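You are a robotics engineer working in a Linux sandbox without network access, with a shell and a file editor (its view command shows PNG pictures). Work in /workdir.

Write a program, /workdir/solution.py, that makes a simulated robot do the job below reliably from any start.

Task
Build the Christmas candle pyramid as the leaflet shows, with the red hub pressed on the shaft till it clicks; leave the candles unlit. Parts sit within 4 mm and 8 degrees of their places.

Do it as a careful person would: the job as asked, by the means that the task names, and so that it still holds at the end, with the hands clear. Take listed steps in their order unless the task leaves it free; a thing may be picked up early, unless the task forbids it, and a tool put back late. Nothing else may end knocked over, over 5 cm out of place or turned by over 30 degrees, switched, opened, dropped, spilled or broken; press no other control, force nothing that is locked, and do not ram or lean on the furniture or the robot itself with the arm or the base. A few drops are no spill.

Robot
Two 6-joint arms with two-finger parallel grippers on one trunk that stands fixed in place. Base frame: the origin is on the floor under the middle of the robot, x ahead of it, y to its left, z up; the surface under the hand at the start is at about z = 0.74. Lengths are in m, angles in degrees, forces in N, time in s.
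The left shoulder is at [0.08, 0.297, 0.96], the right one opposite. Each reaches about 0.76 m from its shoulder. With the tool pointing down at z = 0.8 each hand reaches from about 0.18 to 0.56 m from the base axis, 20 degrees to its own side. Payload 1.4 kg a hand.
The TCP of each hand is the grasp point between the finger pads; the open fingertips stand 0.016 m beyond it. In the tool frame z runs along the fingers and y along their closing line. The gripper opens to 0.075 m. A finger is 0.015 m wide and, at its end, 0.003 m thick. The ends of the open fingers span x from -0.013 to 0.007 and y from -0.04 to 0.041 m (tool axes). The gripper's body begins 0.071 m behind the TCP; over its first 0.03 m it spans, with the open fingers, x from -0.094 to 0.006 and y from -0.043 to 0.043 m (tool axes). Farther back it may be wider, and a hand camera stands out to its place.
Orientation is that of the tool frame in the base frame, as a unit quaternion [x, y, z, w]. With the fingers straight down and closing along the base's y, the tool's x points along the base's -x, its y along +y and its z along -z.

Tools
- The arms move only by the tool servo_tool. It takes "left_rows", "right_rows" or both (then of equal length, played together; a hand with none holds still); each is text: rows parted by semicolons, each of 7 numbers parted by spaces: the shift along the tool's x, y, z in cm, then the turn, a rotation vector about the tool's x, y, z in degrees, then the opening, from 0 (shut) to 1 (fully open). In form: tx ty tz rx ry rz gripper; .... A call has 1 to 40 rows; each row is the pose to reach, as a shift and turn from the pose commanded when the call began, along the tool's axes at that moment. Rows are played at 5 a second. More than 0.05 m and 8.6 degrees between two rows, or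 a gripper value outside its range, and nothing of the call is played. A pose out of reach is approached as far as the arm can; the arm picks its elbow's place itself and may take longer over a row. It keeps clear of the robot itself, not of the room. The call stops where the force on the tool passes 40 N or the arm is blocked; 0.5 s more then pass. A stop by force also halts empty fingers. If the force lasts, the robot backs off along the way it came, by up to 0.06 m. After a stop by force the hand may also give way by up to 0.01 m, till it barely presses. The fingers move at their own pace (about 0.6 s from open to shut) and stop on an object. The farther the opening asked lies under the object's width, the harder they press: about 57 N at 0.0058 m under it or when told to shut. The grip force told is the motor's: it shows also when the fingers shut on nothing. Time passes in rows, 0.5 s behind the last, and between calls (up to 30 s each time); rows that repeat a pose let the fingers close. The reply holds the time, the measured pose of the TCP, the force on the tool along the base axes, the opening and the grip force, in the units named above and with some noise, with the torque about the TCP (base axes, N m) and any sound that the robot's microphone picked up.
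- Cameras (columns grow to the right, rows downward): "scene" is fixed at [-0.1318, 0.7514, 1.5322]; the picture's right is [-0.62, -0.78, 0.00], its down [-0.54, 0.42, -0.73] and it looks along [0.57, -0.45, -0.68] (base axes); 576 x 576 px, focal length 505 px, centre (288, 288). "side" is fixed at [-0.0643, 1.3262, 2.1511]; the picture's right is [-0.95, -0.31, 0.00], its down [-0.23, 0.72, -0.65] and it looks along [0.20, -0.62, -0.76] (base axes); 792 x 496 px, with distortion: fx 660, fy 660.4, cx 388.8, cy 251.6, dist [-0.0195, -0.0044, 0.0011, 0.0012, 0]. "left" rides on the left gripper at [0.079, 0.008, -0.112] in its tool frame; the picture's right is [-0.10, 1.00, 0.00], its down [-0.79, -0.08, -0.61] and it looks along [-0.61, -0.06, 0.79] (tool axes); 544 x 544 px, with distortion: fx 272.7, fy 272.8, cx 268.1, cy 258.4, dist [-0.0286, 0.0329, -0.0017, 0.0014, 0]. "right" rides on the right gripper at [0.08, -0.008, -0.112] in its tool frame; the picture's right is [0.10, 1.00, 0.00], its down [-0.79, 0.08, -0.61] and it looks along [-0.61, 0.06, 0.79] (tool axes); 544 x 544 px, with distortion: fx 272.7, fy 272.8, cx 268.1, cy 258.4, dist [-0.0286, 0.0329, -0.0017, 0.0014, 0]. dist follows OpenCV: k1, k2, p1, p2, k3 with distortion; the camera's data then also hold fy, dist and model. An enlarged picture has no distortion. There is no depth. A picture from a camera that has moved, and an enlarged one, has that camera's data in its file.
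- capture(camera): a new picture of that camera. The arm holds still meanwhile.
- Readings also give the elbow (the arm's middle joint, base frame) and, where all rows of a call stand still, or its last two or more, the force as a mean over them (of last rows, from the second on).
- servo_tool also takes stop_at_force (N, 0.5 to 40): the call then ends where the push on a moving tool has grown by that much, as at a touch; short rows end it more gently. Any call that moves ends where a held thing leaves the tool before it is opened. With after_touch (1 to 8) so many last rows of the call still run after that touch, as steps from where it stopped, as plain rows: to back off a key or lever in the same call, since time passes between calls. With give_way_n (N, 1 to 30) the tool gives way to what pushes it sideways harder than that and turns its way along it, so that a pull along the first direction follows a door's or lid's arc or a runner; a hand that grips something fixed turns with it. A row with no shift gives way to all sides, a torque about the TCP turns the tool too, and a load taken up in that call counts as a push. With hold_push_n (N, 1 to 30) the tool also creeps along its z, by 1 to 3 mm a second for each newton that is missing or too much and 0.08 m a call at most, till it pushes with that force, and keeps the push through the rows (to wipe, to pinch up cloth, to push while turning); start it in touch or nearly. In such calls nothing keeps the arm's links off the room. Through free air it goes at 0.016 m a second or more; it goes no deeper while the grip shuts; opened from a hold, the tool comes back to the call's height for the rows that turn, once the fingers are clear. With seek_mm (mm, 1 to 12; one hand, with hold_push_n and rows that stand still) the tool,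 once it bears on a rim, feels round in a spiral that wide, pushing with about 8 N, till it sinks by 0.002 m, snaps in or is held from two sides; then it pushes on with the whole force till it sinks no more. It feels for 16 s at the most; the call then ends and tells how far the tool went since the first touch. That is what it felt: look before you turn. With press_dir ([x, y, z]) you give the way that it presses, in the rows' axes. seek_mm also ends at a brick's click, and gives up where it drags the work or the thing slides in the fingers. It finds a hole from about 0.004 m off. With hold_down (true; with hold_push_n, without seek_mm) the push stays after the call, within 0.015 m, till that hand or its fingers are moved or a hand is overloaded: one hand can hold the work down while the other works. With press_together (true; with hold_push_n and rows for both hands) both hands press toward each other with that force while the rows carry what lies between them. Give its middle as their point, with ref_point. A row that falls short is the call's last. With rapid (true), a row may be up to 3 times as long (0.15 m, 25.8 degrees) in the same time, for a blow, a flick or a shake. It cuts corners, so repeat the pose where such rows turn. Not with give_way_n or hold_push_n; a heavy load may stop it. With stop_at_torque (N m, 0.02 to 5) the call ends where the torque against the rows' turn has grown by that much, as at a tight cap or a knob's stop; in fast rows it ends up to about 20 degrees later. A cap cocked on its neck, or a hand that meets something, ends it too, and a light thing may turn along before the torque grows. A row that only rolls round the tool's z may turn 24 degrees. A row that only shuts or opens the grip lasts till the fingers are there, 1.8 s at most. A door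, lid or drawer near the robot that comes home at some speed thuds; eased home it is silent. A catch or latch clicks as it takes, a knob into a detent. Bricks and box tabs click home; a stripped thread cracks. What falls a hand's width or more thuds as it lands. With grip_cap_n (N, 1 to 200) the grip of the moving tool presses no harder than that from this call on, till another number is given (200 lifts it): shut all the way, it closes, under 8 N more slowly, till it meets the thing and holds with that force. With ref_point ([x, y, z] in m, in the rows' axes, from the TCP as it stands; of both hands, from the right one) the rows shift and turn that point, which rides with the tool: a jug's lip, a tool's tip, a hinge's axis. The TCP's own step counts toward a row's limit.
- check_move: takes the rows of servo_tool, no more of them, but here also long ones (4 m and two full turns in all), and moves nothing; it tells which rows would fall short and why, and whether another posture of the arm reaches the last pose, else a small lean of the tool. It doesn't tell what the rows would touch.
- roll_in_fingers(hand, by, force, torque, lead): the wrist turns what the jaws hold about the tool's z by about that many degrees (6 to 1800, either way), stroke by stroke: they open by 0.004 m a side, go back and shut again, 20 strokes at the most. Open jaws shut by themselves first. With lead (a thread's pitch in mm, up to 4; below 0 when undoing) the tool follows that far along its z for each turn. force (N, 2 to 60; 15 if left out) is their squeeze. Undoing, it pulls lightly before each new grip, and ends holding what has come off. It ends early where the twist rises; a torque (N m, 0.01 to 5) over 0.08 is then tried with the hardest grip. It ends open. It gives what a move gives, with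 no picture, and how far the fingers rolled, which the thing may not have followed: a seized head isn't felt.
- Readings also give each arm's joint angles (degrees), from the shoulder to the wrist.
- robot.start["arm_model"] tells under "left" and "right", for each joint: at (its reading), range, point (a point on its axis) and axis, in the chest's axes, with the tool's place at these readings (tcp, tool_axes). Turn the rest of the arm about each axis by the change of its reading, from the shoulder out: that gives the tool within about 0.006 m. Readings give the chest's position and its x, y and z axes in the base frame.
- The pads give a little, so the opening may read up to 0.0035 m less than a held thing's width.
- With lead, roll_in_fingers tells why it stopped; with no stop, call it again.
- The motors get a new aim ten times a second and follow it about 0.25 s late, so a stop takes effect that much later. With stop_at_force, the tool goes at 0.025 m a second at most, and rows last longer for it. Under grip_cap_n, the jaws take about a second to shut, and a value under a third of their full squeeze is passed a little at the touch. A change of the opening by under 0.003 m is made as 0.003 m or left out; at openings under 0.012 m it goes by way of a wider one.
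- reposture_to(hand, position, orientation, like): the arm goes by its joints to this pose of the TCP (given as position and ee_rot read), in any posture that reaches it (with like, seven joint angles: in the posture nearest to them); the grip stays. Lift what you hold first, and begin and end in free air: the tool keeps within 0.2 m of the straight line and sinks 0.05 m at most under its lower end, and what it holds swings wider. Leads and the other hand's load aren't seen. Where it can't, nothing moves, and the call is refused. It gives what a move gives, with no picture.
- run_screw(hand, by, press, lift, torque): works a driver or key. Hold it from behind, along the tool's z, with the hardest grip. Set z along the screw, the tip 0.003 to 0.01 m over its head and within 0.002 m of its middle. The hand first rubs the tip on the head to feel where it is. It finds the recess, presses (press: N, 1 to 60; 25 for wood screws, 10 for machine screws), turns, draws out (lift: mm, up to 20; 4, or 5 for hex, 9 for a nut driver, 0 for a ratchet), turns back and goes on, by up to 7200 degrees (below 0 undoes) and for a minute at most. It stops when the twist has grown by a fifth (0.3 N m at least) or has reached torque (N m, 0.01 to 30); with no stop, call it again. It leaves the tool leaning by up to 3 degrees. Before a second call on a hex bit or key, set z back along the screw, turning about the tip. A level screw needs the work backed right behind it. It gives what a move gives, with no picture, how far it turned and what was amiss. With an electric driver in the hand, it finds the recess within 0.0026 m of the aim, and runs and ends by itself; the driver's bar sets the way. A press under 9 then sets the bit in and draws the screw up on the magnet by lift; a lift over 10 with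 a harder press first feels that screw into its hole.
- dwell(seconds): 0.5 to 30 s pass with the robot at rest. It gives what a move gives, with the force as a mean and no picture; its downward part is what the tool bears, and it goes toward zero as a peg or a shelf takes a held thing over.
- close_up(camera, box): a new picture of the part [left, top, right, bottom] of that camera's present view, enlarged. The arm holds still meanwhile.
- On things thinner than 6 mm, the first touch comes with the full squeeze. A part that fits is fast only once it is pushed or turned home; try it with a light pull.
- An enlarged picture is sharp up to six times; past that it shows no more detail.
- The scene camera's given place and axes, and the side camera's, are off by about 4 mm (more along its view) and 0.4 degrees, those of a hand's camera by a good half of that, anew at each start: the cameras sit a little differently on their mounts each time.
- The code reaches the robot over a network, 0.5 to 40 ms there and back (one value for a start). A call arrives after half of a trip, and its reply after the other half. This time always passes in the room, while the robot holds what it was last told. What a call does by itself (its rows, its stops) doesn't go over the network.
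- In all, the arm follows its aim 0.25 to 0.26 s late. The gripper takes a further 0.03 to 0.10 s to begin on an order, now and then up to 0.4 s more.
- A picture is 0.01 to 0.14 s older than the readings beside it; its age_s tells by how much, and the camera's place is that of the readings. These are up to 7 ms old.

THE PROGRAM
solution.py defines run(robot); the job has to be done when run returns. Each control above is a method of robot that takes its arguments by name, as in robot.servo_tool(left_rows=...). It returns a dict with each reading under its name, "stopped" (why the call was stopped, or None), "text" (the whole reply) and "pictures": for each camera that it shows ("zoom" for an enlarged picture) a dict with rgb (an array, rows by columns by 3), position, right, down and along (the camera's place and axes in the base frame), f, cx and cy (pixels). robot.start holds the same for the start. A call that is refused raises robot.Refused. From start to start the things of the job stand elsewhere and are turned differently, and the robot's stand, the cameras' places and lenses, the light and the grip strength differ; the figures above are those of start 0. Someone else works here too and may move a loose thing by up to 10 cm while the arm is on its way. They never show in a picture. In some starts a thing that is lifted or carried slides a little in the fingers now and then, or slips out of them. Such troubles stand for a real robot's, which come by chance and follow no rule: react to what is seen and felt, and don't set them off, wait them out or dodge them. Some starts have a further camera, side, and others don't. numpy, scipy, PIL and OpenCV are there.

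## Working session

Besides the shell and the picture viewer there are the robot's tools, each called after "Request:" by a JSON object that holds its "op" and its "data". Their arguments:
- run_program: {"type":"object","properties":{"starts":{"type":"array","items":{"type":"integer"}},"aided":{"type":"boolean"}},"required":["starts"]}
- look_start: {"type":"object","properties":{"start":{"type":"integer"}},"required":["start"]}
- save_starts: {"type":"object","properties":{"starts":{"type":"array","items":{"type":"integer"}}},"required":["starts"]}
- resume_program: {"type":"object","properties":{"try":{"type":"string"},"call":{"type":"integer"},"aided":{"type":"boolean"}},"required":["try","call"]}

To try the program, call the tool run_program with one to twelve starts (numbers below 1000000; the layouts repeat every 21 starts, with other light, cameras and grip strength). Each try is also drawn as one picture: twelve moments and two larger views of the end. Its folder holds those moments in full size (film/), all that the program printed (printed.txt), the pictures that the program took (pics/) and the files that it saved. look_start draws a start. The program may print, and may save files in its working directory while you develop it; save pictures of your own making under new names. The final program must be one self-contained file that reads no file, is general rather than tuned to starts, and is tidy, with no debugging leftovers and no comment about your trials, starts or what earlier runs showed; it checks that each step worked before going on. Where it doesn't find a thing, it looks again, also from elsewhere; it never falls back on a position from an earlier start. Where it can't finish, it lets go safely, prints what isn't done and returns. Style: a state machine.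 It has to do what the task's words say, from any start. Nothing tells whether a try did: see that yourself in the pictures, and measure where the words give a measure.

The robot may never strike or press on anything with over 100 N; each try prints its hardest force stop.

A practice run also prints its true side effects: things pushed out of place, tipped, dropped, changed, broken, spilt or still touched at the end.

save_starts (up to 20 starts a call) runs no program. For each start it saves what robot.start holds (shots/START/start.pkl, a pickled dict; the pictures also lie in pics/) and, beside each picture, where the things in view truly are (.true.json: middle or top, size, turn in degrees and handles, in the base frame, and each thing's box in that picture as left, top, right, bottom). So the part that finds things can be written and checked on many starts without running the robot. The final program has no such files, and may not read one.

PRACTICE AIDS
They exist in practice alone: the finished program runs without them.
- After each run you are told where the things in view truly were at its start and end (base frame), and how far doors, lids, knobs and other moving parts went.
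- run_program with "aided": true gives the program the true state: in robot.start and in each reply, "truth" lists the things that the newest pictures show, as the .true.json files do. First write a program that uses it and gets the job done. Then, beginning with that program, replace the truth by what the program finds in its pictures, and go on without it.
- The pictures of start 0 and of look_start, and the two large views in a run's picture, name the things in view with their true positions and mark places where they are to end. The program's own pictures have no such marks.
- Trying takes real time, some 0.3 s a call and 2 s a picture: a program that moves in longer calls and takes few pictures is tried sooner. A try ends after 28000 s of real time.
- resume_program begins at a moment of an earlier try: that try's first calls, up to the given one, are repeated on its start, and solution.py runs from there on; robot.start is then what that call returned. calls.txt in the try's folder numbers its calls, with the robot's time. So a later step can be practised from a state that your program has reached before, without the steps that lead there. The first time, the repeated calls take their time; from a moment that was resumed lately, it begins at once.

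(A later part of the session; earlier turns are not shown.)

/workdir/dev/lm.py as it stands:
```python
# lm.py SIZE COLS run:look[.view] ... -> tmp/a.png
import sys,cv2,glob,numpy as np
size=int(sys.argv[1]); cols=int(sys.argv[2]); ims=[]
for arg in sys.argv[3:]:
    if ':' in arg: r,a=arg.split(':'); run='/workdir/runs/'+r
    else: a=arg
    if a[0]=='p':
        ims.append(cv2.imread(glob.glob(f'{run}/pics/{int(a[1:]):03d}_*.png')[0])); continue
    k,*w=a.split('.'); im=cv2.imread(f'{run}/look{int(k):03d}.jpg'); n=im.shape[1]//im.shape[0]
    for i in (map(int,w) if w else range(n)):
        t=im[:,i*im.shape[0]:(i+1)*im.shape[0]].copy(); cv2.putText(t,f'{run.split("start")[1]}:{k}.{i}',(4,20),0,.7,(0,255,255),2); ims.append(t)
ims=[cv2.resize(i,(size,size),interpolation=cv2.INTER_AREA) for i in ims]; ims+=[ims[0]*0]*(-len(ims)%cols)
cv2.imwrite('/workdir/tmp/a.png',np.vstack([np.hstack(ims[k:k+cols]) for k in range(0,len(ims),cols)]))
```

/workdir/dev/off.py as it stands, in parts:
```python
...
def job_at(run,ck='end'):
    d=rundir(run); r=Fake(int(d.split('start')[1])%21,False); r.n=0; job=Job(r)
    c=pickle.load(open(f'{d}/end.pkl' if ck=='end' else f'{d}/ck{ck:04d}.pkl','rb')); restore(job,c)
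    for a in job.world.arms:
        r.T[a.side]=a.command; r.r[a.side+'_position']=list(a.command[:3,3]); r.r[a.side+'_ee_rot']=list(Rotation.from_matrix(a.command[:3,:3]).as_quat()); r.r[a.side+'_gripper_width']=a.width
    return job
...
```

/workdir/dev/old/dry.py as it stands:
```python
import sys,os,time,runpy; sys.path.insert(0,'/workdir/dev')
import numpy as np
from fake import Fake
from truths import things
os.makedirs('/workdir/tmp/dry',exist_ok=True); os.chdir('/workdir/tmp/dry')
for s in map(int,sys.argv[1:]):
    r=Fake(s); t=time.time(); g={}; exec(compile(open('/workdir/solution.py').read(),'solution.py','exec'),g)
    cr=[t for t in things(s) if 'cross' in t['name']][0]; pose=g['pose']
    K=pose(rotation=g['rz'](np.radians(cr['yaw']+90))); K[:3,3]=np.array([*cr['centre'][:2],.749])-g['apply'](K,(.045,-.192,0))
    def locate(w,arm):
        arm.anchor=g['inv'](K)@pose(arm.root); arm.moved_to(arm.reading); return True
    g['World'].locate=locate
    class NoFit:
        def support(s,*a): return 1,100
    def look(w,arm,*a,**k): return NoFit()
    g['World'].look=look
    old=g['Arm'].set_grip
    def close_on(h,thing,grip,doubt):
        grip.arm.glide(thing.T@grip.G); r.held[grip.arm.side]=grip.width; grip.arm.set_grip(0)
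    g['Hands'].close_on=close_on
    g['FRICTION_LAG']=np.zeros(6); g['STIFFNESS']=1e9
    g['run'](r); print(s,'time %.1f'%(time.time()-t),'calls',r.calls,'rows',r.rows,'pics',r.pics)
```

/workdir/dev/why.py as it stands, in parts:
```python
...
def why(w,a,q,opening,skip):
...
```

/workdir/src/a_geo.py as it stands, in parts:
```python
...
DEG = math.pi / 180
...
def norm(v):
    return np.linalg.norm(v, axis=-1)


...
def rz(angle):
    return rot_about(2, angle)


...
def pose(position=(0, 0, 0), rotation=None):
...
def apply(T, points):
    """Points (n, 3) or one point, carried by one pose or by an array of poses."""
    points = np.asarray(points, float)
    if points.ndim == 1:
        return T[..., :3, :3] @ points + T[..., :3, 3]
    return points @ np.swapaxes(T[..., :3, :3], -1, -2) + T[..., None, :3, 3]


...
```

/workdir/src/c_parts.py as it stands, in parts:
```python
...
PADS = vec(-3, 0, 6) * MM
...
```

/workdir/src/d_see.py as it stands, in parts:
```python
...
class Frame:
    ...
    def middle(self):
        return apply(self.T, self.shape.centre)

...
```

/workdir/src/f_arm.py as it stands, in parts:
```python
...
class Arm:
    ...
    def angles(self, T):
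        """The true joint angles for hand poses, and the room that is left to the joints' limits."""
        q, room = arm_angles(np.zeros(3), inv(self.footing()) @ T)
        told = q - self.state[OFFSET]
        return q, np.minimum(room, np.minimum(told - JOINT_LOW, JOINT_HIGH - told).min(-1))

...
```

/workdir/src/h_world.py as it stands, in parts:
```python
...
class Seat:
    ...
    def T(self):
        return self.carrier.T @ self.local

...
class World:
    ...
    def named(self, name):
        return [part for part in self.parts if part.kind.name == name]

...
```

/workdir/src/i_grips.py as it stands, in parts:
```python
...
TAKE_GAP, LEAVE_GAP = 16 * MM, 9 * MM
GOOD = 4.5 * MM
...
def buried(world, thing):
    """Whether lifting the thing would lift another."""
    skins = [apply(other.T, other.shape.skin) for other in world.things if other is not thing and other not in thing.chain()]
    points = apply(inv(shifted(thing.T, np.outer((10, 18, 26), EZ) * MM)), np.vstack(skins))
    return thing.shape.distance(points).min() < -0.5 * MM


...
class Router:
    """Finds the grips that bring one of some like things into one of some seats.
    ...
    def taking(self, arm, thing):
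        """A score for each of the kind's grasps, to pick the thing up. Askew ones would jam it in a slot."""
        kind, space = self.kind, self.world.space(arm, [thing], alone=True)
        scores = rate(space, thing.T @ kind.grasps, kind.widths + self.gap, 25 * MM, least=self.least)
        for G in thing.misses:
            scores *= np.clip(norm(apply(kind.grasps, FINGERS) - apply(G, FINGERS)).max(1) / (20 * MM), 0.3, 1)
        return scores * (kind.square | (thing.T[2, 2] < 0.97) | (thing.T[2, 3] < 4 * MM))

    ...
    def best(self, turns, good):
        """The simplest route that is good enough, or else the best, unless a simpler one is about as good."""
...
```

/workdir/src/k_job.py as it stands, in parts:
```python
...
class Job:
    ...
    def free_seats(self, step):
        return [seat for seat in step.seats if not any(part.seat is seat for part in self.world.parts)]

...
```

```bash
cd /workdir/dev && export OMP_NUM_THREADS=1 OPENBLAS_NUM_THREADS=1 && cat > t8.py <<'E'
from why import *
import sys
run=sys.argv[1]
for ck in map(int,sys.argv[2:]):
    job=job_at(run,ck); w=job.world; job.step=next(s for s in job.steps if job.free_seats(s)); k=w.kinds['paddle']
    print('ck',ck,job.step.name,'base',job.base.T[:3,3]*1000)
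    loose=[p for p in w.named('paddle') if not p.parent]
    for tight in (False,True):
        R=Router(w,loose,job.steps[-1].seats,job.turntable,job.route,tight)
        for t in loose:
            print('  tight',tight,np.round(t.middle*1000),'buried',buried(w,t),[(a.side,int((R.taking(a,t)>0).sum()),round(float(R.taking(a,t).max())*1000,1)) for a in w.arms])
E
python3 t8.py 036_start97 435 672 713 928
```

```text
ck 435 candle base [ 0.85  2.32 -0.2 ]
  tight False [-88. 245.  23.] buried False [('left', 35, 12.7), ('right', 0, 0.0)]
  tight False [-27. 151.  12.] buried False [('left', 0, 0.0), ('right', 0, 0.0)]
  tight False [-226.  187.    3.] buried False [('left', 112, 9.9), ('right', 27, 8.6)]
  tight False [-148.  406.    7.] buried False [('left', 44, 13.0), ('right', 0, 0.0)]
  tight False [ 81. 244.  13.] buried False [('left', 13, 12.0), ('right', 0, 0.0)]
  tight False [ 48. 320.  23.] buried False [('left', 22, 12.7), ('right', 0, 0.0)]
  tight True [-88. 245.  23.] buried False [('left', 58, 12.7), ('right', 0, 0.0)]
  tight True [-27. 151.  12.] buried False [('left', 2, 3.0), ('right', 0, 0.0)]
  tight True [-226.  187.    3.] buried False [('left', 168, 10.5), ('right', 35, 10.1)]
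  tight True [-148.  406.    7.] buried False [('left', 89, 13.0), ('right', 0, 0.0)]
  tight True [ 81. 244.  13.] buried False [('left', 65, 12.1), ('right', 0, 0.0)]
  tight True [ 48. 320.  23.] buried False [('left', 36, 12.7), ('right', 0, 0.0)]
ck 672 paddle base [ 0.94 -0.76 -0.23]
  tight False [-88. 245.  23.] buried False [('left', 35, 12.7), ('right', 0, 0.0)]
  tight False [-27. 151.  12.] buried False [('left', 0, 0.0), ('right', 0, 0.0)]
  tight False [-226.  187.    3.] buried False [('left', 112, 9.9), ('right', 27, 8.6)]
  tight False [-148.  406.    7.] buried False [('left', 44, 13.0), ('right', 0, 0.0)]
  tight False [ 81. 244.  13.] buried False [('left', 13, 12.0), ('right', 0, 0.0)]
  tight False [ 48. 320.  23.] buried False [('left', 22, 12.7), ('right', 0, 0.0)]
  tight True [-88. 245.  23.] buried False [('left', 58, 12.7), ('right', 0, 0.0)]
  tight True [-27. 151.  12.] buried False [('left', 2, 3.0), ('right', 0, 0.0)]
  tight True [-226.  187.    3.] buried False [('left', 168, 10.5), ('right', 35, 10.1)]
  tight True [-148.  406.    7.] buried False [('left', 89, 13.0), ('right', 0, 0.0)]
  tight True [ 81. 244.  13.] buried False [('left', 65, 12.1), ('right', 0, 0.0)]
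  tight True [ 48. 320.  23.] buried False [('left', 36, 12.7), ('right', 0, 0.0)]
ck 713 paddle base [ 0.42 -0.49 -0.23]
  tight False [-88. 245.  23.] buried False [('left', 35, 12.7), ('right', 0, 0.0)]
  tight False [-27. 151.  12.] buried False [('left', 0, 0.0), ('right', 0, 0.0)]
  tight False [-148.  406.    7.] buried False [('left', 51, 13.0), ('right', 0, 0.0)]
  tight False [ 81. 244.  13.] buried False [('left', 13, 12.0), ('right', 0, 0.0)]
  tight False [ 48. 320.  23.] buried False [('left', 22, 12.7), ('right', 0, 0.0)]
  tight True [-88. 245.  23.] buried False [('left', 58, 12.7), ('right', 0, 0.0)]
  tight True [-27. 151.  12.] buried False [('left', 2, 3.0), ('right', 0, 0.0)]
  tight True [-148.  406.    7.] buried False [('left', 100, 13.0), ('right', 0, 0.0)]
  tight True [ 81. 244.  13.] buried False [('left', 65, 12.1), ('right', 0, 0.0)]
  tight True [ 48. 320.  23.] buried False [('left', 36, 12.7), ('right', 0, 0.0)]
ck 928 paddle base [ 0.46 -1.01 -0.23]
  tight False [-27. 151.  12.] buried False [('left', 0, 0.0), ('right', 0, 0.0)]
  tight True [-27. 151.  12.] buried False [('left', 0, 0.0), ('right', 0, 0.0)]
```

```bash
cd /workdir/dev && export OMP_NUM_THREADS=1 OPENBLAS_NUM_THREADS=1 && cat > t9.py <<'E'
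from why import *
import sys
job=job_at(sys.argv[1],int(sys.argv[2])); w=job.world; job.step=job.steps[-1]; k=w.kinds['paddle']
loose=[p for p in w.named('paddle') if not p.parent]
L=job.turntable.local
for turn in range(-180,180,15):
    job.turntable.local=L@pose(rotation=rz(turn*DEG))
    R=Router(w,loose,job.free_seats(job.step),job.turntable,job.route,True); t0=time.time()
    print(turn,[(a.side,np.flatnonzero(R.taking(a,t)>0),round(float(R.taking(a,t).max())*1000,1)) for a in w.arms[:1] for t in loose],'%.1f'%(time.time()-t0))
job=job_at(sys.argv[1],672); w=job.world; job.step=job.steps[-1]
t=[p for p in w.named('paddle') if norm(p.middle[:2]-(-.027,.151))<.01]
R=Router(w,t,job.free_seats(job.step),job.turntable,job.route,True); a=w.arms[0]
for i in np.flatnonzero(R.taking(a,t[0])>0):
    T=t[0].T@k.grasps[i]; print(i,T[:3,2],T[:3,1],T[:3,0],k.widths[i],apply(k.grasps[i],PADS)*1000,why(w,a,a.angles(T)[0],k.widths[i]+LEAVE_GAP,t))
r=R.best([x*DEG for x in range(-165,180,15) if x],GOOD); print(r.score,[(g.arm.side,g.index) for g in r.grips],r.turn)
E
python3 t9.py 036_start97 928
```

```text
-180 [('left', array([], dtype=int64), 0.0)] 0.1
-165 [('left', array([607]), 2.5)] 0.1
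-150 [('left', array([607]), 3.0)] 0.1
-135 [('left', array([607]), 3.0)] 0.1
-120 [('left', array([607]), 3.0)] 0.1
-105 [('left', array([ 607, 1242]), 3.0)] 0.1
-90 [('left', array([ 607, 1242]), 3.0)] 0.1
-75 [('left', array([ 607, 1242]), 3.0)] 0.1
-60 [('left', array([], dtype=int64), 0.0)] 0.1
-45 [('left', array([607]), 3.0)] 0.1
-30 [('left', array([607]), 3.0)] 0.1
-15 [('left', array([607]), 3.0)] 0.1
0 [('left', array([], dtype=int64), 0.0)] 0.1
15 [('left', array([607]), 2.5)] 0.1
30 [('left', array([607]), 3.0)] 0.1
45 [('left', array([607]), 3.0)] 0.1
60 [('left', array([], dtype=int64), 0.0)] 0.1
75 [('left', array([], dtype=int64), 0.0)] 0.1
90 [('left', array([607]), 3.0)] 0.1
105 [('left', array([607]), 3.0)] 0.1
120 [('left', array([], dtype=int64), 0.0)] 0.1
135 [('left', array([607]), 3.0)] 0.1
150 [('left', array([607]), 3.0)] 0.1
165 [('left', array([607]), 3.0)] 0.1
607 [ 0.36 -0.17 -0.92] [ 0.18  0.98 -0.11] [-0.92  0.13 -0.38] 0.0103 [ 6.6  -6.58 18.3 ] {'tray': 0.2, 'room0': 1.8}
1242 [ 0.4   0.06 -0.91] [0.21 0.97 0.15] [-0.89  0.25 -0.38] 0.0125 [44.6  -6.36 20.  ] {'tray': -1.5}
0.0005034087998051417 [('left', np.int64(607)), ('right', np.int64(1163))] 0.0
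```

```bash
cd /workdir && s(){ awk -v A=$2 -v B=$3 '/^== /{n=$4} n>=A && n<=B' runs/036_start$1/dev.txt | grep -v "hover\|confirm" | cut -c1-170; }; echo 84; s 84 140 156 | tail -32; echo; s 84 205 222 | tail -30
```

```text
84
== put call 156 cpu 62
   put left lean 6 [34.31 -6.92 21.68] 8.5
   eyes 2 [array([ 0.41, -0.3 , -0.86]), array([-0.07,  0.88, -0.47])] 0.27621793320062404
     look 42 tray 0.90/486 | l  -6.3  -0.9  -2.2   0.0   0.5  -0.2 m52 | r   1.4   2.1  -0.2   0.2  -0.2   0.2 m10
       tree      0.75/293   0.5  -0.2  -1.4   0.4  -0.7  -0.1 | sd   0.4   0.4   0.2   0.5   0.6   2.2
       turntable 0.85/650  -0.0  -0.0   0.0  -0.2   0.0  -0.1 | sd   0.2   0.2   0.2   0.2   0.2   0.9
       base      0.92/827   0.1   0.4   0.0  -0.0   0.0   0.1 | sd   0.1   0.3   0.0   0.0   0.0   0.1
       snowman   0.69/271  -0.0  -0.0  -0.1   0.2  -0.1   0.1 | sd   0.3   0.6   0.3   0.6   0.5   5.2
   at [  7.15  -0.03 -15.15] [ 0.5  -0.14  0.  ] short [ 0.13 -1.18 -0.3 ] [-7.98  1.39 -1.04]
     look 43 tray 0.97/168 | l  -3.8  -0.2  -1.7  -0.0   0.4  -0.1 m34 | r   0.4  -0.0  -0.1  -0.0   0.0   0.0 m2
       tree      0.76/264  -0.2   0.1  -0.0  -0.0  -0.2   0.0 | sd   0.3   0.3   0.2   0.4   0.5   2.2
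       turntable 0.88/517   0.0  -0.0   0.0  -0.0   0.0   0.0 | sd   0.2   0.2   0.1   0.2   0.2   0.7
       base      0.91/552   0.1   0.2   0.0   0.0   0.0  -0.0 | sd   0.1   0.2   0.0   0.0   0.0   0.1
       snowman   0.70/230  -0.0   0.0  -0.0   0.1   0.1   0.2 | sd   0.2   0.5   0.2   0.5   0.4   5.3
   at [ 1.83  0.03 -4.75] [0.24 0.07 0.  ] short [-0.75 -0.55 -0.74] [-7.9   2.3  -0.34]
     look 44 tray 0.96/136 | l  -2.0  -0.5   0.7  -0.0  -0.1  -0.1 m5 | r  -0.1   0.0   0.0  -0.0  -0.0   0.0 m0
       tree      0.77/260  -0.2   0.1   0.1  -0.1  -0.1   0.0 | sd   0.3   0.3   0.2   0.4   0.6   2.2
       turntable 0.85/523   0.0   0.0  -0.0  -0.5   1.4  -0.1 | sd   0.1   0.2   0.1   0.2   0.2   0.7
       base      0.92/548  -0.2   0.3   0.0  -0.0   0.0   0.0 | sd   0.1   0.3   0.0   0.0   0.0   0.1
       snowman   0.72/251  -0.1   0.0  -0.0   0.1   0.1  -0.0 | sd   0.2   0.4   0.2   0.4   0.3   5.4
   at [ 2.2   0.09 -0.35] [-0.52  1.63  0.01] short [ 0.51 -0.67 -2.66] [-7.35  1.9   2.87]
     look 45 tray 0.16/155 | l  -0.6  -0.6  -2.5   0.1   0.2   0.1 m11 | r   0.1   0.1   0.0  -0.0   0.0  -0.0 m0
       tree      0.43/268   0.0  -0.0   0.1   0.0   0.1   0.0 | sd   0.5   0.3   0.3   0.4   0.7   2.3
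       turntable 0.12/527  -0.1  -0.1  -0.0   0.4  -0.5  -0.7 | sd   0.2   0.2   0.1   0.2   0.2   0.9
       base      0.29/548  -0.6   0.4   0.0   0.0  -0.0   0.1 | sd   0.2   0.3   0.0   0.0   0.0   0.2
       snowman   0.17/176  -0.1   0.0  -0.1  -0.1  -0.1  -0.1 | sd   0.2   0.4   0.2   0.5   0.4   5.5
     look 46 WIDE tray 0.93/158 | l  -8.0  -0.7  -3.1   0.0   0.9  -0.4 m101 | r   0.3   0.2   0.1   0.0  -0.0   0.0 m2
       tree      0.26/287  -7.8   0.1   2.5   0.2 -18.1   0.5 | sd   0.4   0.5   0.3   1.3   0.6   4.7
       turntable 0.79/503  -0.0  -0.0   0.1   0.6  -1.1  -0.0 | sd   0.2   0.2   0.3   0.2   0.2   1.2
       base      0.90/580   0.4   0.6   0.0  -0.0   0.0  -0.0 | sd   0.1   0.3   0.0   0.0   0.0   0.1
       snowman   0.54/242   0.0   0.1  -0.2   0.2  -0.0   5.1 | sd   0.4   0.8   0.4   0.7   0.6  12.2
!! trouble Lost('the turntable is not where it was') 

== plan call 222 cpu 71
   route tree 7.8 [] turn 0 0.0s
== put call 222 cpu 71
   put left lean 5 [33.62 -7.37 21.78] 7.8
   eyes 2 [array([ 0.39, -0.31, -0.87]), array([-0.07,  0.88, -0.47])] 0.2757894089065568
     look 60 tray 0.89/492 | l  -6.5  -0.4  -1.0   0.1   0.4  -0.2 m47 | r   0.9   1.9   0.2   0.2  -0.2   0.2 m6
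       tree      0.79/280  -0.3  -0.2  -0.8   0.3  -1.3  -0.0 | sd   0.4   0.4   0.2   0.5   0.6   2.5
       turntable 0.83/636   0.5   0.5  -0.3   0.5  -0.9   0.6 | sd   0.2   0.2   0.2   0.2   0.2   1.0
       base      0.93/849   0.4   0.0  -0.1   0.0   0.0  -0.0 | sd   0.2   0.3   0.1   0.0   0.0   0.1
       snowman   0.69/298  -0.0   0.0  -0.1  -0.1  -0.0   0.0 | sd   0.4   0.7   0.3   0.7   0.5   4.3
   at [  9.37   1.37 -14.44] [ 1.51 -0.4   0.  ] short [ 1.43 -0.86 -0.08] [ 2.18 -0.3   1.24]
     look 61 tray 0.96/167 | l  -4.8  -0.7  -1.4  -0.1   0.4  -0.1 m40 | r   0.3   0.1   0.1  -0.0  -0.0   0.0 m1
       tree      0.77/261  -0.2   0.0   0.0   0.0  -0.2   0.0 | sd   0.3   0.3   0.2   0.4   0.5   2.5
       turntable 0.88/519   0.1  -0.0  -0.0   0.0  -0.0   0.1 | sd   0.2   0.2   0.2   0.2   0.2   0.7
       base      0.93/563   0.0   0.2  -0.0   0.0   0.0  -0.0 | sd   0.1   0.2   0.1   0.0   0.0   0.1
       snowman   0.68/232   0.0  -0.0  -0.1   0.1  -0.1  -0.1 | sd   0.3   0.5   0.3   0.5   0.4   4.4
   at [ 2.75  1.76 -4.8 ] [ 0.4  -0.05  0.  ] short [-0.32  0.74 -1.05] [-9.69  2.41 -0.47]
     look 62 tray 0.96/166 | l  -2.5  -0.1  -1.2   0.0   0.3  -0.1 m19 | r   0.1   0.0   0.0  -0.0  -0.0   0.0 m0
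       tree      0.78/266  -0.1   0.1   0.0  -0.0  -0.1   0.0 | sd   0.3   0.3   0.2   0.4   0.5   2.5
       turntable 0.88/523   0.0   0.0  -0.0   0.0  -0.0  -0.0 | sd   0.1   0.1   0.1   0.2   0.2   0.7
       base      0.93/565  -0.0   0.1   0.0  -0.0   0.0  -0.0 | sd   0.1   0.2   0.1   0.0   0.0   0.1
       snowman   0.70/216  -0.0   0.0  -0.1   0.0  -0.0   0.0 | sd   0.2   0.4   0.2   0.4   0.4   4.5
   at [ 1.42  0.7  -4.48] [0.12 0.11 0.  ] short [-0.08  0.66 -1.  ] [-9.89  2.02 -0.37]
     look 63 tray 0.98/145 | l  -1.9  -0.9  -0.0  -0.0  -0.1  -0.1 m5 | r  -0.1   0.0   0.1   0.0  -0.0   0.0 m0
       tree      0.78/259  -0.1   0.1   0.2  -0.1   0.0  -0.0 | sd   0.3   0.3   0.2   0.4   0.6   2.6
       turntable 0.86/519   0.0   0.0  -0.0  -0.6   1.3  -0.1 | sd   0.1   0.2   0.1   0.2   0.2   0.7
       base      0.92/559  -0.2   0.5   0.0  -0.0   0.0   0.1 | sd   0.1   0.3   0.1   0.0   0.0   0.1
       snowman   0.70/242  -0.0   0.0  -0.0   0.1  -0.0   0.0 | sd   0.2   0.4   0.2   0.4   0.3   4.7
   at [ 1.51  0.73 -0.35] [-0.67  1.44  0.02] short [-0.02 -0.37 -3.48] [-7.44  1.22  2.67]
!! trouble NoWay('out of reach') 
```

```bash
cd /workdir && s(){ awk -v A=$2 -v B=$3 '/^== /{n=$4} n>=A && n<=B' runs/036_start$1/dev.txt | grep -v "hover\|confirm" | cut -c1-170; }; echo 87; s 87 1106 1106 | tail -22; echo 99; s 99 165 200 | tail -48
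```

```text
87
== choose call 1106 cpu 187
== plan call 1106 cpu 187
   route paddle 4.9 [('left', 75, array([15., -4., 19.])), ('right', 60, array([35.,  0., 25.]))] turn 0 2.7s
== take call 1106 cpu 190
     look 255 tray 0.96/642 | l  -1.2   0.5  -2.0  -0.3   0.0   0.1 m15
       paddle    0.91/307  -0.7  -0.5   0.4   0.5  -0.3   0.6 | sd   0.7   0.3   0.7   0.7   0.6   0.6
     look 256 tray 0.95/627 | l  -1.0   0.2  -1.5  -0.2   0.1   0.1 m8
       paddle    0.92/323   0.1  -0.0  -0.0   0.2  -0.2   0.1 | sd   0.5   0.3   0.5   0.5   0.5   0.5
   grasp miss [-0.05 -0.71 -0.34] [-7.25 -0.05  9.36]
!! trouble Stopped('stopped in row 1 (left hand): the force on the tool passed its limit at 40 N (the readings are from after the stop); the commanded pose is now the mea
99
== verify call 165 cpu 64
== choose call 165 cpu 64
== plan call 165 cpu 64
   route tree 4.7 [('left', 105, array([-0.,  1., 20.])), ('right', 54, array([-3.,  1., 50.]))] turn 0 9.4s
== take call 165 cpu 71
     look 43 tray 0.84/291 | l  -0.1   0.9   0.2   0.2  -0.1  -0.1 m3
       tree      0.86/286   0.3  -0.4  -0.3  -0.0  -0.1   0.1 | sd   0.4   0.4   0.8   1.5   0.9   0.5
     look 44 tray 0.86/274 | l  -0.4   1.0  -0.3   0.1   0.0   0.0 m2
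       tree      0.80/280   0.0  -0.1  -0.1   0.0   0.1   0.0 | sd   0.3   0.3   0.6   1.5   0.7   0.5
   grasp near [-0.58 -0.72 -0.14] [-1.69  0.91 -0.31]
     look 45 tray 0.87/281 | l   0.3   0.2   0.2  -0.0  -0.1   0.0 m1
       tree      0.75/280   0.1   0.1  -0.0  -0.0  -0.1  -0.0 | sd   0.3   0.3   0.5   1.5   0.6   0.5
   grasp miss [1.05 0.42 0.91] [-3.51  1.81  2.18]
   width 28.299999999999997 30.0
   lifted [ 3.8  -2.71 -1.28]
     look 46 tray 0.86/323 | l  -0.8   0.2  -0.9   0.1   0.1  -0.1 m4
       tree      0.78/258  -0.1  -0.5  -0.2   0.1   0.2   0.4 | sd   0.3   0.3   0.7   1.5   1.0   0.5
== plan call 180 cpu 72
   route tree 9.0 [('left', 104, array([-0.,  1., 18.])), ('right', 54, array([-3.,  1., 50.]))] turn 0 0.4s
== hand_over call 180 cpu 72
     look 47 tray 0.88/417 | l  -0.5   0.2   2.5  -0.3  -0.1   0.1 m10
       tree      0.79/256   0.0  -0.1   0.1   0.0   0.1   0.1 | sd   0.4   0.3   0.7   2.0   1.0   0.6
     look 48 tray 0.76/46 | r  -1.1  -1.0  -4.1  -0.5   0.4  -0.0 m14
       tree      0.40/184  -0.7   0.2   3.5  -0.0  -0.4  -0.3 | sd   0.8   0.7   0.9   2.5   0.8   1.3
     look 49 WIDE tray 0.70/46 | r  -1.0  -1.2  -4.4  -0.5   0.4  -0.0 m14
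       tree      0.40/183  -1.0  -0.3   4.3   0.1   0.1   0.3 | sd   0.9   1.8   1.3   5.3   1.2   2.5
!! trouble Lost('the tree is not where it was') 
== recover call 186 cpu 73
     look 50 tray 0.84/977 | l   0.0   0.2  -0.4   0.0   0.0  -0.1 m4 | r   0.2  -1.8   1.1   0.1   0.0  -0.2 m9
   regain 0.70 [0.07 0.17 0.12 0.44 0.46 0.17]
== plan call 192 cpu 74
   route tree 9.0 [('left', 105, array([-0.,  1., 18.])), ('right', 54, array([-3.,  1., 50.]))] turn 0 0.3s
== hand_over call 192 cpu 74
     look 51 tray 0.91/422 | l   0.9   0.1   0.1  -0.0  -0.1  -0.0 m7
       tree      0.76/254   0.2   0.1   0.1  -0.0   0.2   0.0 | sd   0.4   0.3   0.8   2.4   1.1   0.7
     look 52 tray 0.81/59 | r  -1.0  -0.7  -3.6  -0.2   0.4  -0.0 m12
       tree      0.39/179  -1.1   0.1   2.8  -0.1  -0.6   0.0 | sd   0.8   0.7   0.9   2.8   0.9   1.4
     look 53 WIDE tray 0.81/59 | r  -0.9  -0.7  -3.9  -0.3   0.4  -0.0 m12
       tree      0.39/176  -1.3  -0.5   3.7  -0.5   0.6   1.6 | sd   0.9   1.8   1.3   5.5   1.2   2.5
!! trouble Lost('the tree is not where it was') 
== recover call 199 cpu 75
     look 54 tray 0.84/996 | l  -0.4   0.1  -0.4   0.0   0.1   0.0 m8 | r   0.3  -2.2   0.9  -0.0  -0.1  -0.2 m8
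   regain 0.74 [-0.07  0.11 -0.01 -0.18  0.14  0.16]
```

```bash
cd /workdir && rm -f tmp/a.png && s(){ awk -v A=$2 -v B=$3 '/^== /{n=$4} n>=A && n<=B' runs/036_start$1/dev.txt | grep -v "hover\|confirm" | cut -c1-170; }; s 99 205 225 | head -24; echo 102;  s 102 1037 1037 | tail -14; echo 87; s 87 724 724 | tail; python3 dev/lm.py 400 4 036_start99:48 52 56 && ls tmp/a.png
```

```text
== plan call 205 cpu 76
   route tree 9.0 [('left', 104, array([-0.,  1., 18.])), ('right', 54, array([-3.,  1., 50.]))] turn 0 0.3s
== hand_over call 205 cpu 76
     look 55 tray 0.89/420 | l  -0.1   0.3  -0.0   0.0   0.0   0.0 m1
       tree      0.79/254   0.1  -0.0   0.1  -0.0  -0.0   0.1 | sd   0.4   0.3   0.8   2.4   1.0   0.7
     look 56 tray 0.83/58 | r  -0.7  -0.3  -2.9  -0.0   0.3  -0.0 m10
       tree      0.44/180  -0.6  -0.0   2.3  -0.2  -0.4   0.4 | sd   0.8   0.7   0.9   2.8   0.9   1.4
     look 57 WIDE tray 0.83/58 | r  -0.7  -0.3  -3.1  -0.0   0.3  -0.0 m10
       tree      0.44/177  -0.6  -0.5   2.9   0.0  -0.1   0.8 | sd   0.9   1.8   1.3   5.5   1.1   2.5
     look 58 tray 0.40/43 | r  -0.2  -0.4  -1.5  -0.2   0.1  -0.1 m3
       tree      0.45/187   0.5   0.1   0.1   0.0   0.2  -0.2 | sd   0.6   0.7   0.8   2.8   0.7   1.2
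     look 59 WIDE tray 0.40/43 | r  -0.3  -0.7  -1.4  -0.2   0.1  -0.1 m3
       tree      0.45/182   0.9   0.8  -0.4   0.0  -0.5  -1.5 | sd   0.8   2.0   1.4   5.5   1.1   2.4
   grasp miss [-0.55  0.16 -0.49] [-2.3  -2.2   2.59]
   width 16.5 18.000000000000004
     look 60 tray 0.32/41 | r   0.1  -0.5   0.0   0.0   0.0  -0.2 m1
       tree      0.58/269   4.6  -1.2  -1.0   0.5   1.8   0.5 | sd   0.5   0.2   0.8   1.3   0.9   0.9
     look 61 WIDE tray 0.37/41 | r   0.1  -0.5   0.0   0.0   0.0  -0.1 m1
       tree      0.57/269   4.7  -1.2  -1.3   1.1   1.5   1.1 | sd   0.5   0.2   0.8   4.0   0.9   2.7
== plan call 222 cpu 78
   route tree 11.4 [] turn 0 0.0s
== put call 222 cpu 78
   put right lean 54 [ 29.89 -18.22  22.06] 11.4
   eyes 2 [array([ 0.15,  0.89, -0.43]), array([ 0.68, -0.42, -0.61])] 0.27722596396634536
102
     look 242 tray 0.72/298 | r   0.0  -0.4   1.1   0.0  -0.2   0.1 m2
       paddle    0.89/117   0.1   0.5  -2.3  -0.5   0.5   0.1 | sd   1.6   0.4   1.1   0.6   0.3   0.3
     look 243 tray 0.82/291 | r  -0.2   0.5   1.4   0.1  -0.3   0.1 m4
       paddle    0.69/120   0.5  -0.1  -0.1  -0.2   0.1   0.0 | sd   1.3   0.3   1.0   0.5   0.3   0.2
   grasp miss [-0.49 -1.84 -1.04] [-3.02 -1.21  1.56]
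     look 244 tray 0.81/294 | r  -0.4  -0.1  -0.5  -0.0   0.1   0.1 m3
       paddle    0.65/125   0.2  -0.1   0.0  -0.0   0.0  -0.1 | sd   1.2   0.3   1.0   0.5   0.3   0.2
   grasp miss [ 0.29  1.12 -0.5 ] [1.79 0.41 0.53]
   width 8.9 10.3
     look 245 tray 0.80/295 | r   0.0  -0.1   0.1   0.0  -0.0   0.0 m0
       paddle    0.56/156  -0.9  -0.6   1.4   0.4   0.4   0.0 | sd   1.0   0.3   1.4   0.2   0.3   0.6
     look 246 WIDE tray 0.80/295 | r   0.0  -0.1   0.1   0.0  -0.0   0.0 m0
       paddle    0.61/146  -3.1  -0.3   5.2   0.6   0.7  -0.1 | sd   1.5   0.4   2.2   0.3   0.3   0.6
!! trouble Lost('the paddle is not where it was') 
87
     look 168 tray 0.88/188 | l  -2.0  -0.2   1.2  -0.1  -0.2  -0.0 m18
       hub       0.96/316  -0.1  -1.2  -0.5  -0.1   0.2  -0.3 | sd   0.5   0.8   0.4   0.4   0.4   0.8
     look 169 tray 0.90/174 | l   1.8   0.5   0.7  -0.2  -0.2   0.1 m7
       hub       0.90/357  -0.2   0.5   0.2   0.1   0.0   0.0 | sd   0.4   0.6   0.3   0.3   0.3   0.7
   grasp miss [ 2.59 -2.23  0.66] [-5.12  5.68  0.91]
     look 170 tray 0.91/184 | l  -0.1   0.3  -0.6  -0.0   0.0   0.0 m3
       hub       0.82/340   0.0   0.2   0.1  -0.0  -0.0   0.0 | sd   0.3   0.5   0.2   0.3   0.3   0.7
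   grasp miss [-0.74 -0.36 -0.77] [ 1.3 -0.3  0.7]
   width 24.8 16.0
!! trouble Lost('the hub is not where it was') 
tmp/a.png
```

```bash
cd /workdir && grep -h "route hub" runs/036_start87/dev.txt runs/035_start72/dev.txt | cut -c1-220; grep -B22 "width 25.1" runs/035_start72/dev.txt | grep -v hover | cut -c1-160; cp tmp/a.png tmp/b.png; rm tmp/a.png; python3 dev/lm.py 440 4 036_start87:168 170 && ls tmp/a.png
```

```text
   route hub 12.4 [('left', 42, array([-1.,  1., 34.]))] turn 0 1.1s
   route hub 8.1 [('left', 48, array([-2., -1., 33.]))] turn 0 0.8s
   route hub 12.7 [] turn 0 0.0s
   route hub 12.4 [('right', 42, array([-1., -1., 34.]))] turn 0 0.4s
   route hub 12.1 [('right', 48, array([-2., -1., 33.]))] turn 0 0.5s
   route hub 12.6 [] turn 0 0.0s
       candle    0.77/192  -0.2  -0.0  -0.1  -0.0  -0.1   0.0 | sd   0.5   0.2   0.4   1.5   0.8   1.7
       base      0.86/641   0.1  -0.1  -0.0  -0.0  -0.0  -0.1 | sd   0.1   0.2   0.0   0.0   0.0   0.1
   at [ 0.44 -0.38 11.79] [-0.1  -0.24 -0.  ] short [ 0.97 -0.36  0.62] [ 0.38 -1.2   3.1 ]
     look 149 tray 0.87/892 | l   0.2   0.6  -0.5   0.1   0.1  -0.0 m2 | r  -0.1  -0.0   0.1   0.0  -0.0   0.0 m1
       candle    0.83/337   0.1   0.2  -0.4  -0.0  -0.2   0.2 | sd   0.3   0.3   0.3   0.4   0.4   6.2
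       base      0.89/632  -0.1  -0.1  -0.0   0.0  -0.0   0.0 | sd   0.1   0.2   0.0   0.0   0.0   0.1
   final [ 0.39 -0.45 -0.7  -0.11 -0.02  0.  ] at [-85.38   0.46   6.7 ]
== verify call 617 cpu 99
== choose call 617 cpu 99
== plan call 617 cpu 99
   route hub 12.4 [('right', 42, array([-1., -1., 34.]))] turn 0 0.4s
== take call 617 cpu 99
     look 150 tray 0.98/306 | r  -1.3   1.4  -0.9  -0.1   0.0   0.3 m9
       hub       0.92/351   0.5  -0.5  -1.3  -0.2   0.2  -0.1 | sd   0.9   0.2   0.4   0.5   0.4   0.9
     look 151 tray 0.92/276 | r  -0.4  -0.7  -0.3  -0.1  -0.1  -0.1 m3
       hub       0.83/354   0.0   0.0   0.0  -0.0   0.1  -0.0 | sd   0.6   0.2   0.3   0.3   0.3   0.8
   grasp miss [-0.25  2.27  0.21] [-2.3   0.69  1.5 ]
     look 152 tray 0.94/263 | r  -0.1  -0.6   0.2  -0.1  -0.1  -0.1 m3
       hub       0.84/357   0.1   0.0  -0.0  -0.0   0.0  -0.0 | sd   0.5   0.2   0.2   0.3   0.2   0.8
   grasp miss [-0.43  0.84 -0.85] [-3.1  -0.81  0.2 ]
   width 25.1 16.0
tmp/a.png
```

View /workdir/tmp/b.png

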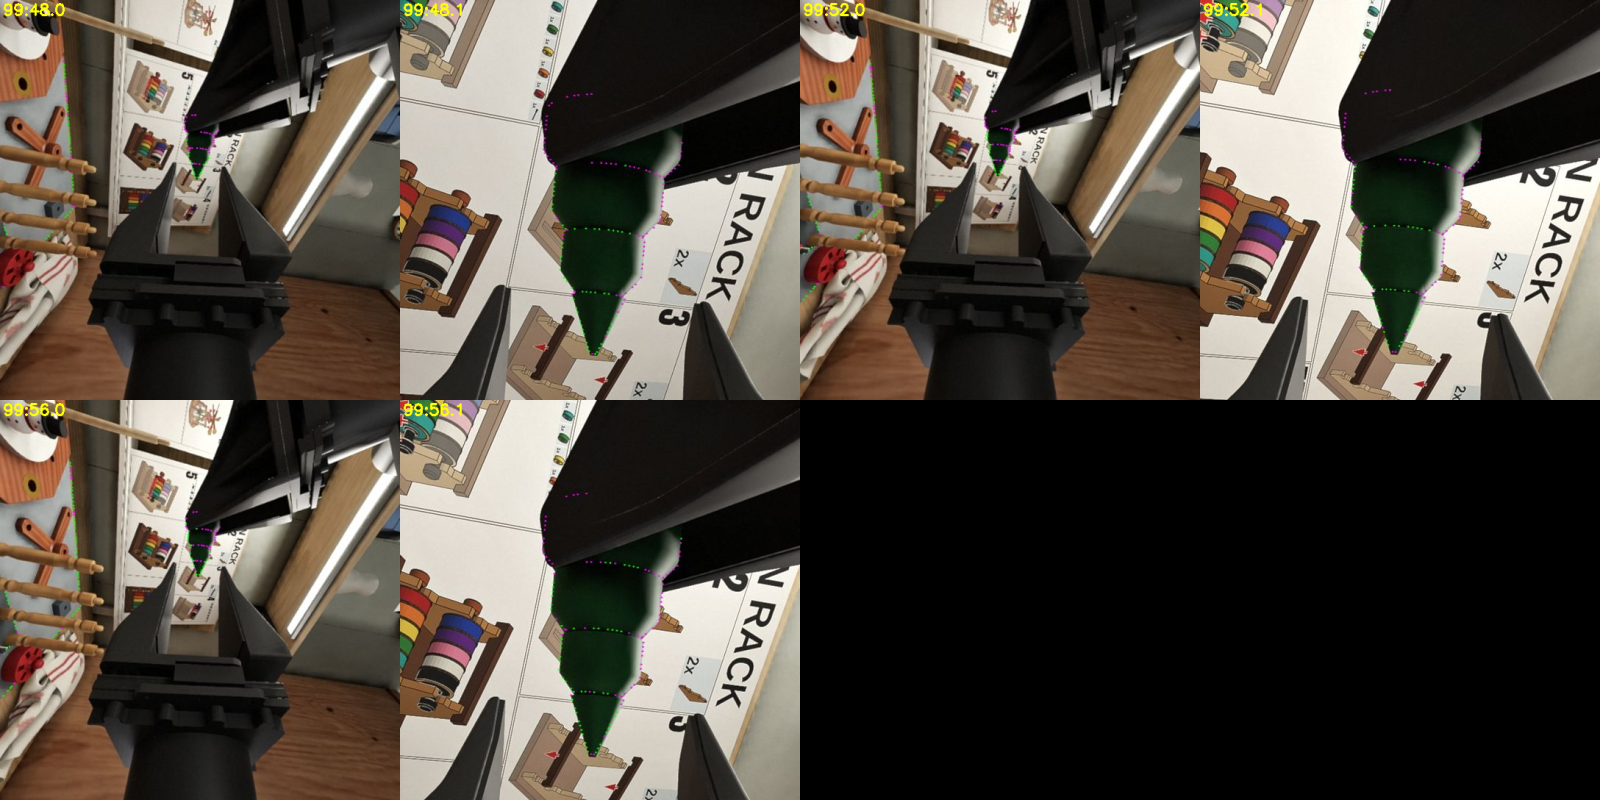

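View /workdir/tmp/a.png

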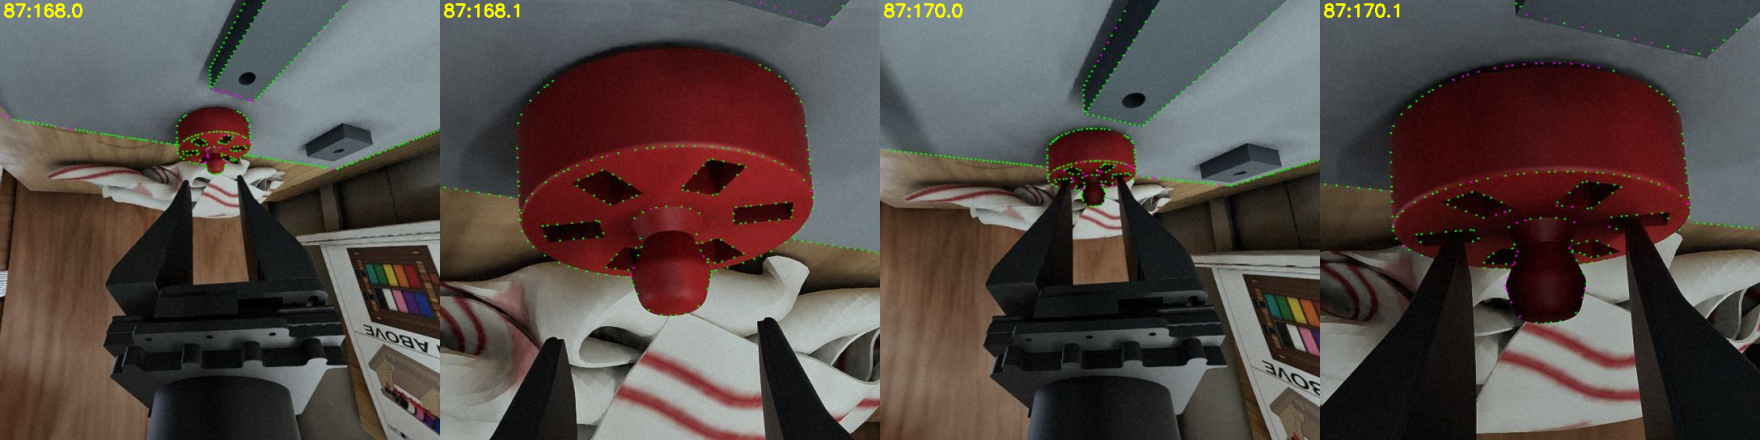

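```bash
cd /workdir && s(){ awk -v A=$2 -v B=$3 '/^== /{n=$4} n>=A && n<=B' runs/036_start$1/dev.txt | grep -v "hover\|confirm" | cut -c1-170; }; s 99 1010 1085 | grep -v "look\|  | sd" | head -50; echo; s 90 443 443 | tail -12; ls runs/036_start99/ck1*
```

```text
== plan call 1013 cpu 185
   route paddle 3.0 [('right', 90, array([51.,  3., 18.])), ('left', 15, array([17.,  0., 24.]))] turn -30 3.4s
== hand_over call 1013 cpu 187
       paddle    0.93/210   0.5  -0.4  -2.1   1.3   1.5  -0.3 | sd   0.4   0.2   1.4   1.1   0.9   0.4
   twin [5.63 0.72]
       paddle    0.91/245   0.0   0.3   2.7  -0.1  -1.0   0.2 | sd   0.4   0.5   0.5   0.8   0.2   0.5
       paddle    0.97/239  -0.3   0.5  -0.6  -0.6   0.1   0.3 | sd   0.3   0.4   0.4   0.7   0.2   0.4
   grasp miss [ 1.02 -0.66 -0.01] [-0.3  0.9  0.9]
   width 9.2 10.3
       paddle    0.98/263   0.1  -0.0   0.2   0.8   0.0  -0.1 | sd   0.4   0.5   0.6   1.0   0.5   0.2
   twin [7.06 5.03]
== plan call 1029 cpu 188
   route paddle 4.0 [] turn -30 0.2s
== steer call 1029 cpu 188
   stroke turntable paddle right lean 90 at [35.01  7.51 18.3 ] -30 [0. 0. 0.] share 1.00 6.7
       paddle    0.85/247   0.1  -0.1  -0.1   0.2   0.0   1.5 | sd   0.6   0.5   0.2   0.5   0.6   2.9
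       hub       0.84/187   0.1   0.1  -0.1   0.6  -0.4  -0.0 | sd   0.5   0.7   0.3   0.6   0.5   0.6
       turntable 0.90/41    0.3  -0.2  -0.1  -0.1   0.2  -1.0 | sd   0.4   0.4   0.3   0.2   0.3   2.6
       base      0.84/63    0.4  -0.2  -0.0  -0.0   0.0   0.2 | sd   0.4   0.4   0.0   0.0   0.0   0.2
       paddle    0.86/218   0.0   0.1  -0.0   0.1  -0.0   0.1 | sd   0.6   0.5   0.2   0.4   0.5   2.1
       hub       0.76/244   0.0  -0.1   0.1  -0.1  -0.0   0.0 | sd   0.4   0.6   0.3   0.4   0.4   0.6
       turntable 0.75/16    0.0  -0.0   0.1   0.0   0.0   0.0 | sd   0.4   0.3   0.2   0.2   0.2   1.8
       base      0.89/54   -0.0   0.0   0.0  -0.0   0.0   0.0 | sd   0.4   0.3   0.0   0.0   0.0   0.3
   grasp miss [-0.98  2.15 -0.47] [-2.8 -3.   2. ]
       paddle    0.82/219  -0.0   0.0   0.0   0.0  -0.1  -0.0 | sd   0.6   0.4   0.1   0.3   0.4   1.8
       hub       0.75/246  -0.0  -0.1   0.1   0.0  -0.0   0.0 | sd   0.4   0.6   0.2   0.4   0.3   0.6
       turntable 0.81/16   -0.0  -0.1   0.1   0.0  -0.0   0.2 | sd   0.4   0.3   0.2   0.2   0.2   1.6
       base      0.85/54    0.1  -0.0   0.0   0.0   0.0  -0.0 | sd   0.3   0.3   0.0   0.0   0.0   0.3
   grasp miss [-0.52 -1.23 -0.75] [ 0.7  1.8 -0.3]
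   width 10.5 10.3
   lag [ 0.77 -0.91 -0.  ] [-2.7  -8.3   2.31]
   lag [ 0.77 -0.91 -0.  ] [-2.7  -8.3   2.31]
   lag [ 0.77 -0.91 -0.  ] [-2.7  -8.3   2.31]
   steered -30.314580400288197 [-0.48  2.58  0.  ] [-2.7  -8.3   2.31]
   withdraw Short('the arm has fallen short')
   settle right [-1.47 -1.05 16.5   2.6  -1.68 -0.26] [-0.5  -0.1   2.5   0.24 -0.33 -0.12] 0.7000000000000455 None
       paddle    0.81/214  -0.1  -0.3  -0.1  -0.1  -0.3  -2.5 | sd   0.9   0.6   0.2   0.6   0.9   4.2
       hub       0.86/194   0.0  -0.0   0.2   0.2  -0.2  -0.0 | sd   0.6   0.9   0.4   0.6   0.5   0.6
       turntable 0.87/52    0.0   0.2   0.2  -2.2  -0.0  -2.2 | sd   0.9   0.7   0.4   0.2   0.5   3.9
       base      0.88/24   -0.7   0.0   0.0  -0.0  -0.0   0.1 | sd   0.7   0.6   0.0   0.0   0.0   0.6
   moved [ 0.05 -0.24  0.19] [ -2.1   -0.52 -33.12]
== plan call 1049 cpu 189
   route paddle 7.6 [] turn 0 0.0s
== put call 1049 cpu 189
   put left lean 16 [-21.46  11.49 178.83] 7.6
!! trouble NoWay('no free way') 
== recover call 1049 cpu 192
   withdraw Short('the arm has fallen short')
   settle right [-3.24  4.02 19.86  2.49 -2.11  1.2 ] [-0.8   0.8   4.2   0.18 -0.76  0.24] 0.7999999999999545 None
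   regain 0.92 [-0.26  0.37  0.56  0.25 -0.26  0.2 ]

== steer call 443 cpu 102
   stroke base base left lean 22 at [ -0.57 101.36  26.32] 75 [0. 0. 0.] share 1.00 12.8
     look 109 tray 0.82/380 | l   0.9   0.2   0.3   0.1  -0.2   0.0 m1
       base      0.86/545  -0.0   0.4   0.0   0.0   0.0  -0.1 | sd   0.3   0.2   0.0   0.0   0.0   0.1
     look 110 tray 0.91/396 | l   0.0   0.2  -0.2   0.1   0.1  -0.0 m1
       base      0.95/477  -0.1  -0.1   0.0   0.0   0.0  -0.0 | sd   0.3   0.2   0.0   0.0   0.0   0.1
   grasp near [ 0.64 -0.33  1.22] [ 1.29 -0.3   1.21]
     look 111 tray 0.97/403 | l   0.3   0.3   0.8   0.0  -0.1   0.0 m2
       base      0.95/436   0.3  -0.1  -0.0   0.0   0.0  -0.0 | sd   0.3   0.2   0.0   0.0   0.0   0.1
   grasp miss [1.81 0.35 2.29] [4.35 1.4  6.23]
   width 10.5 8.0
!! trouble Stopped('stopped in row 14 (left hand): the held thing left the tool; the commanded pose is now the measured one') 
runs/036_start99/ck1094.pkl
runs/036_start99/ck1114.pkl
runs/036_start99/ck1151.pkl
```

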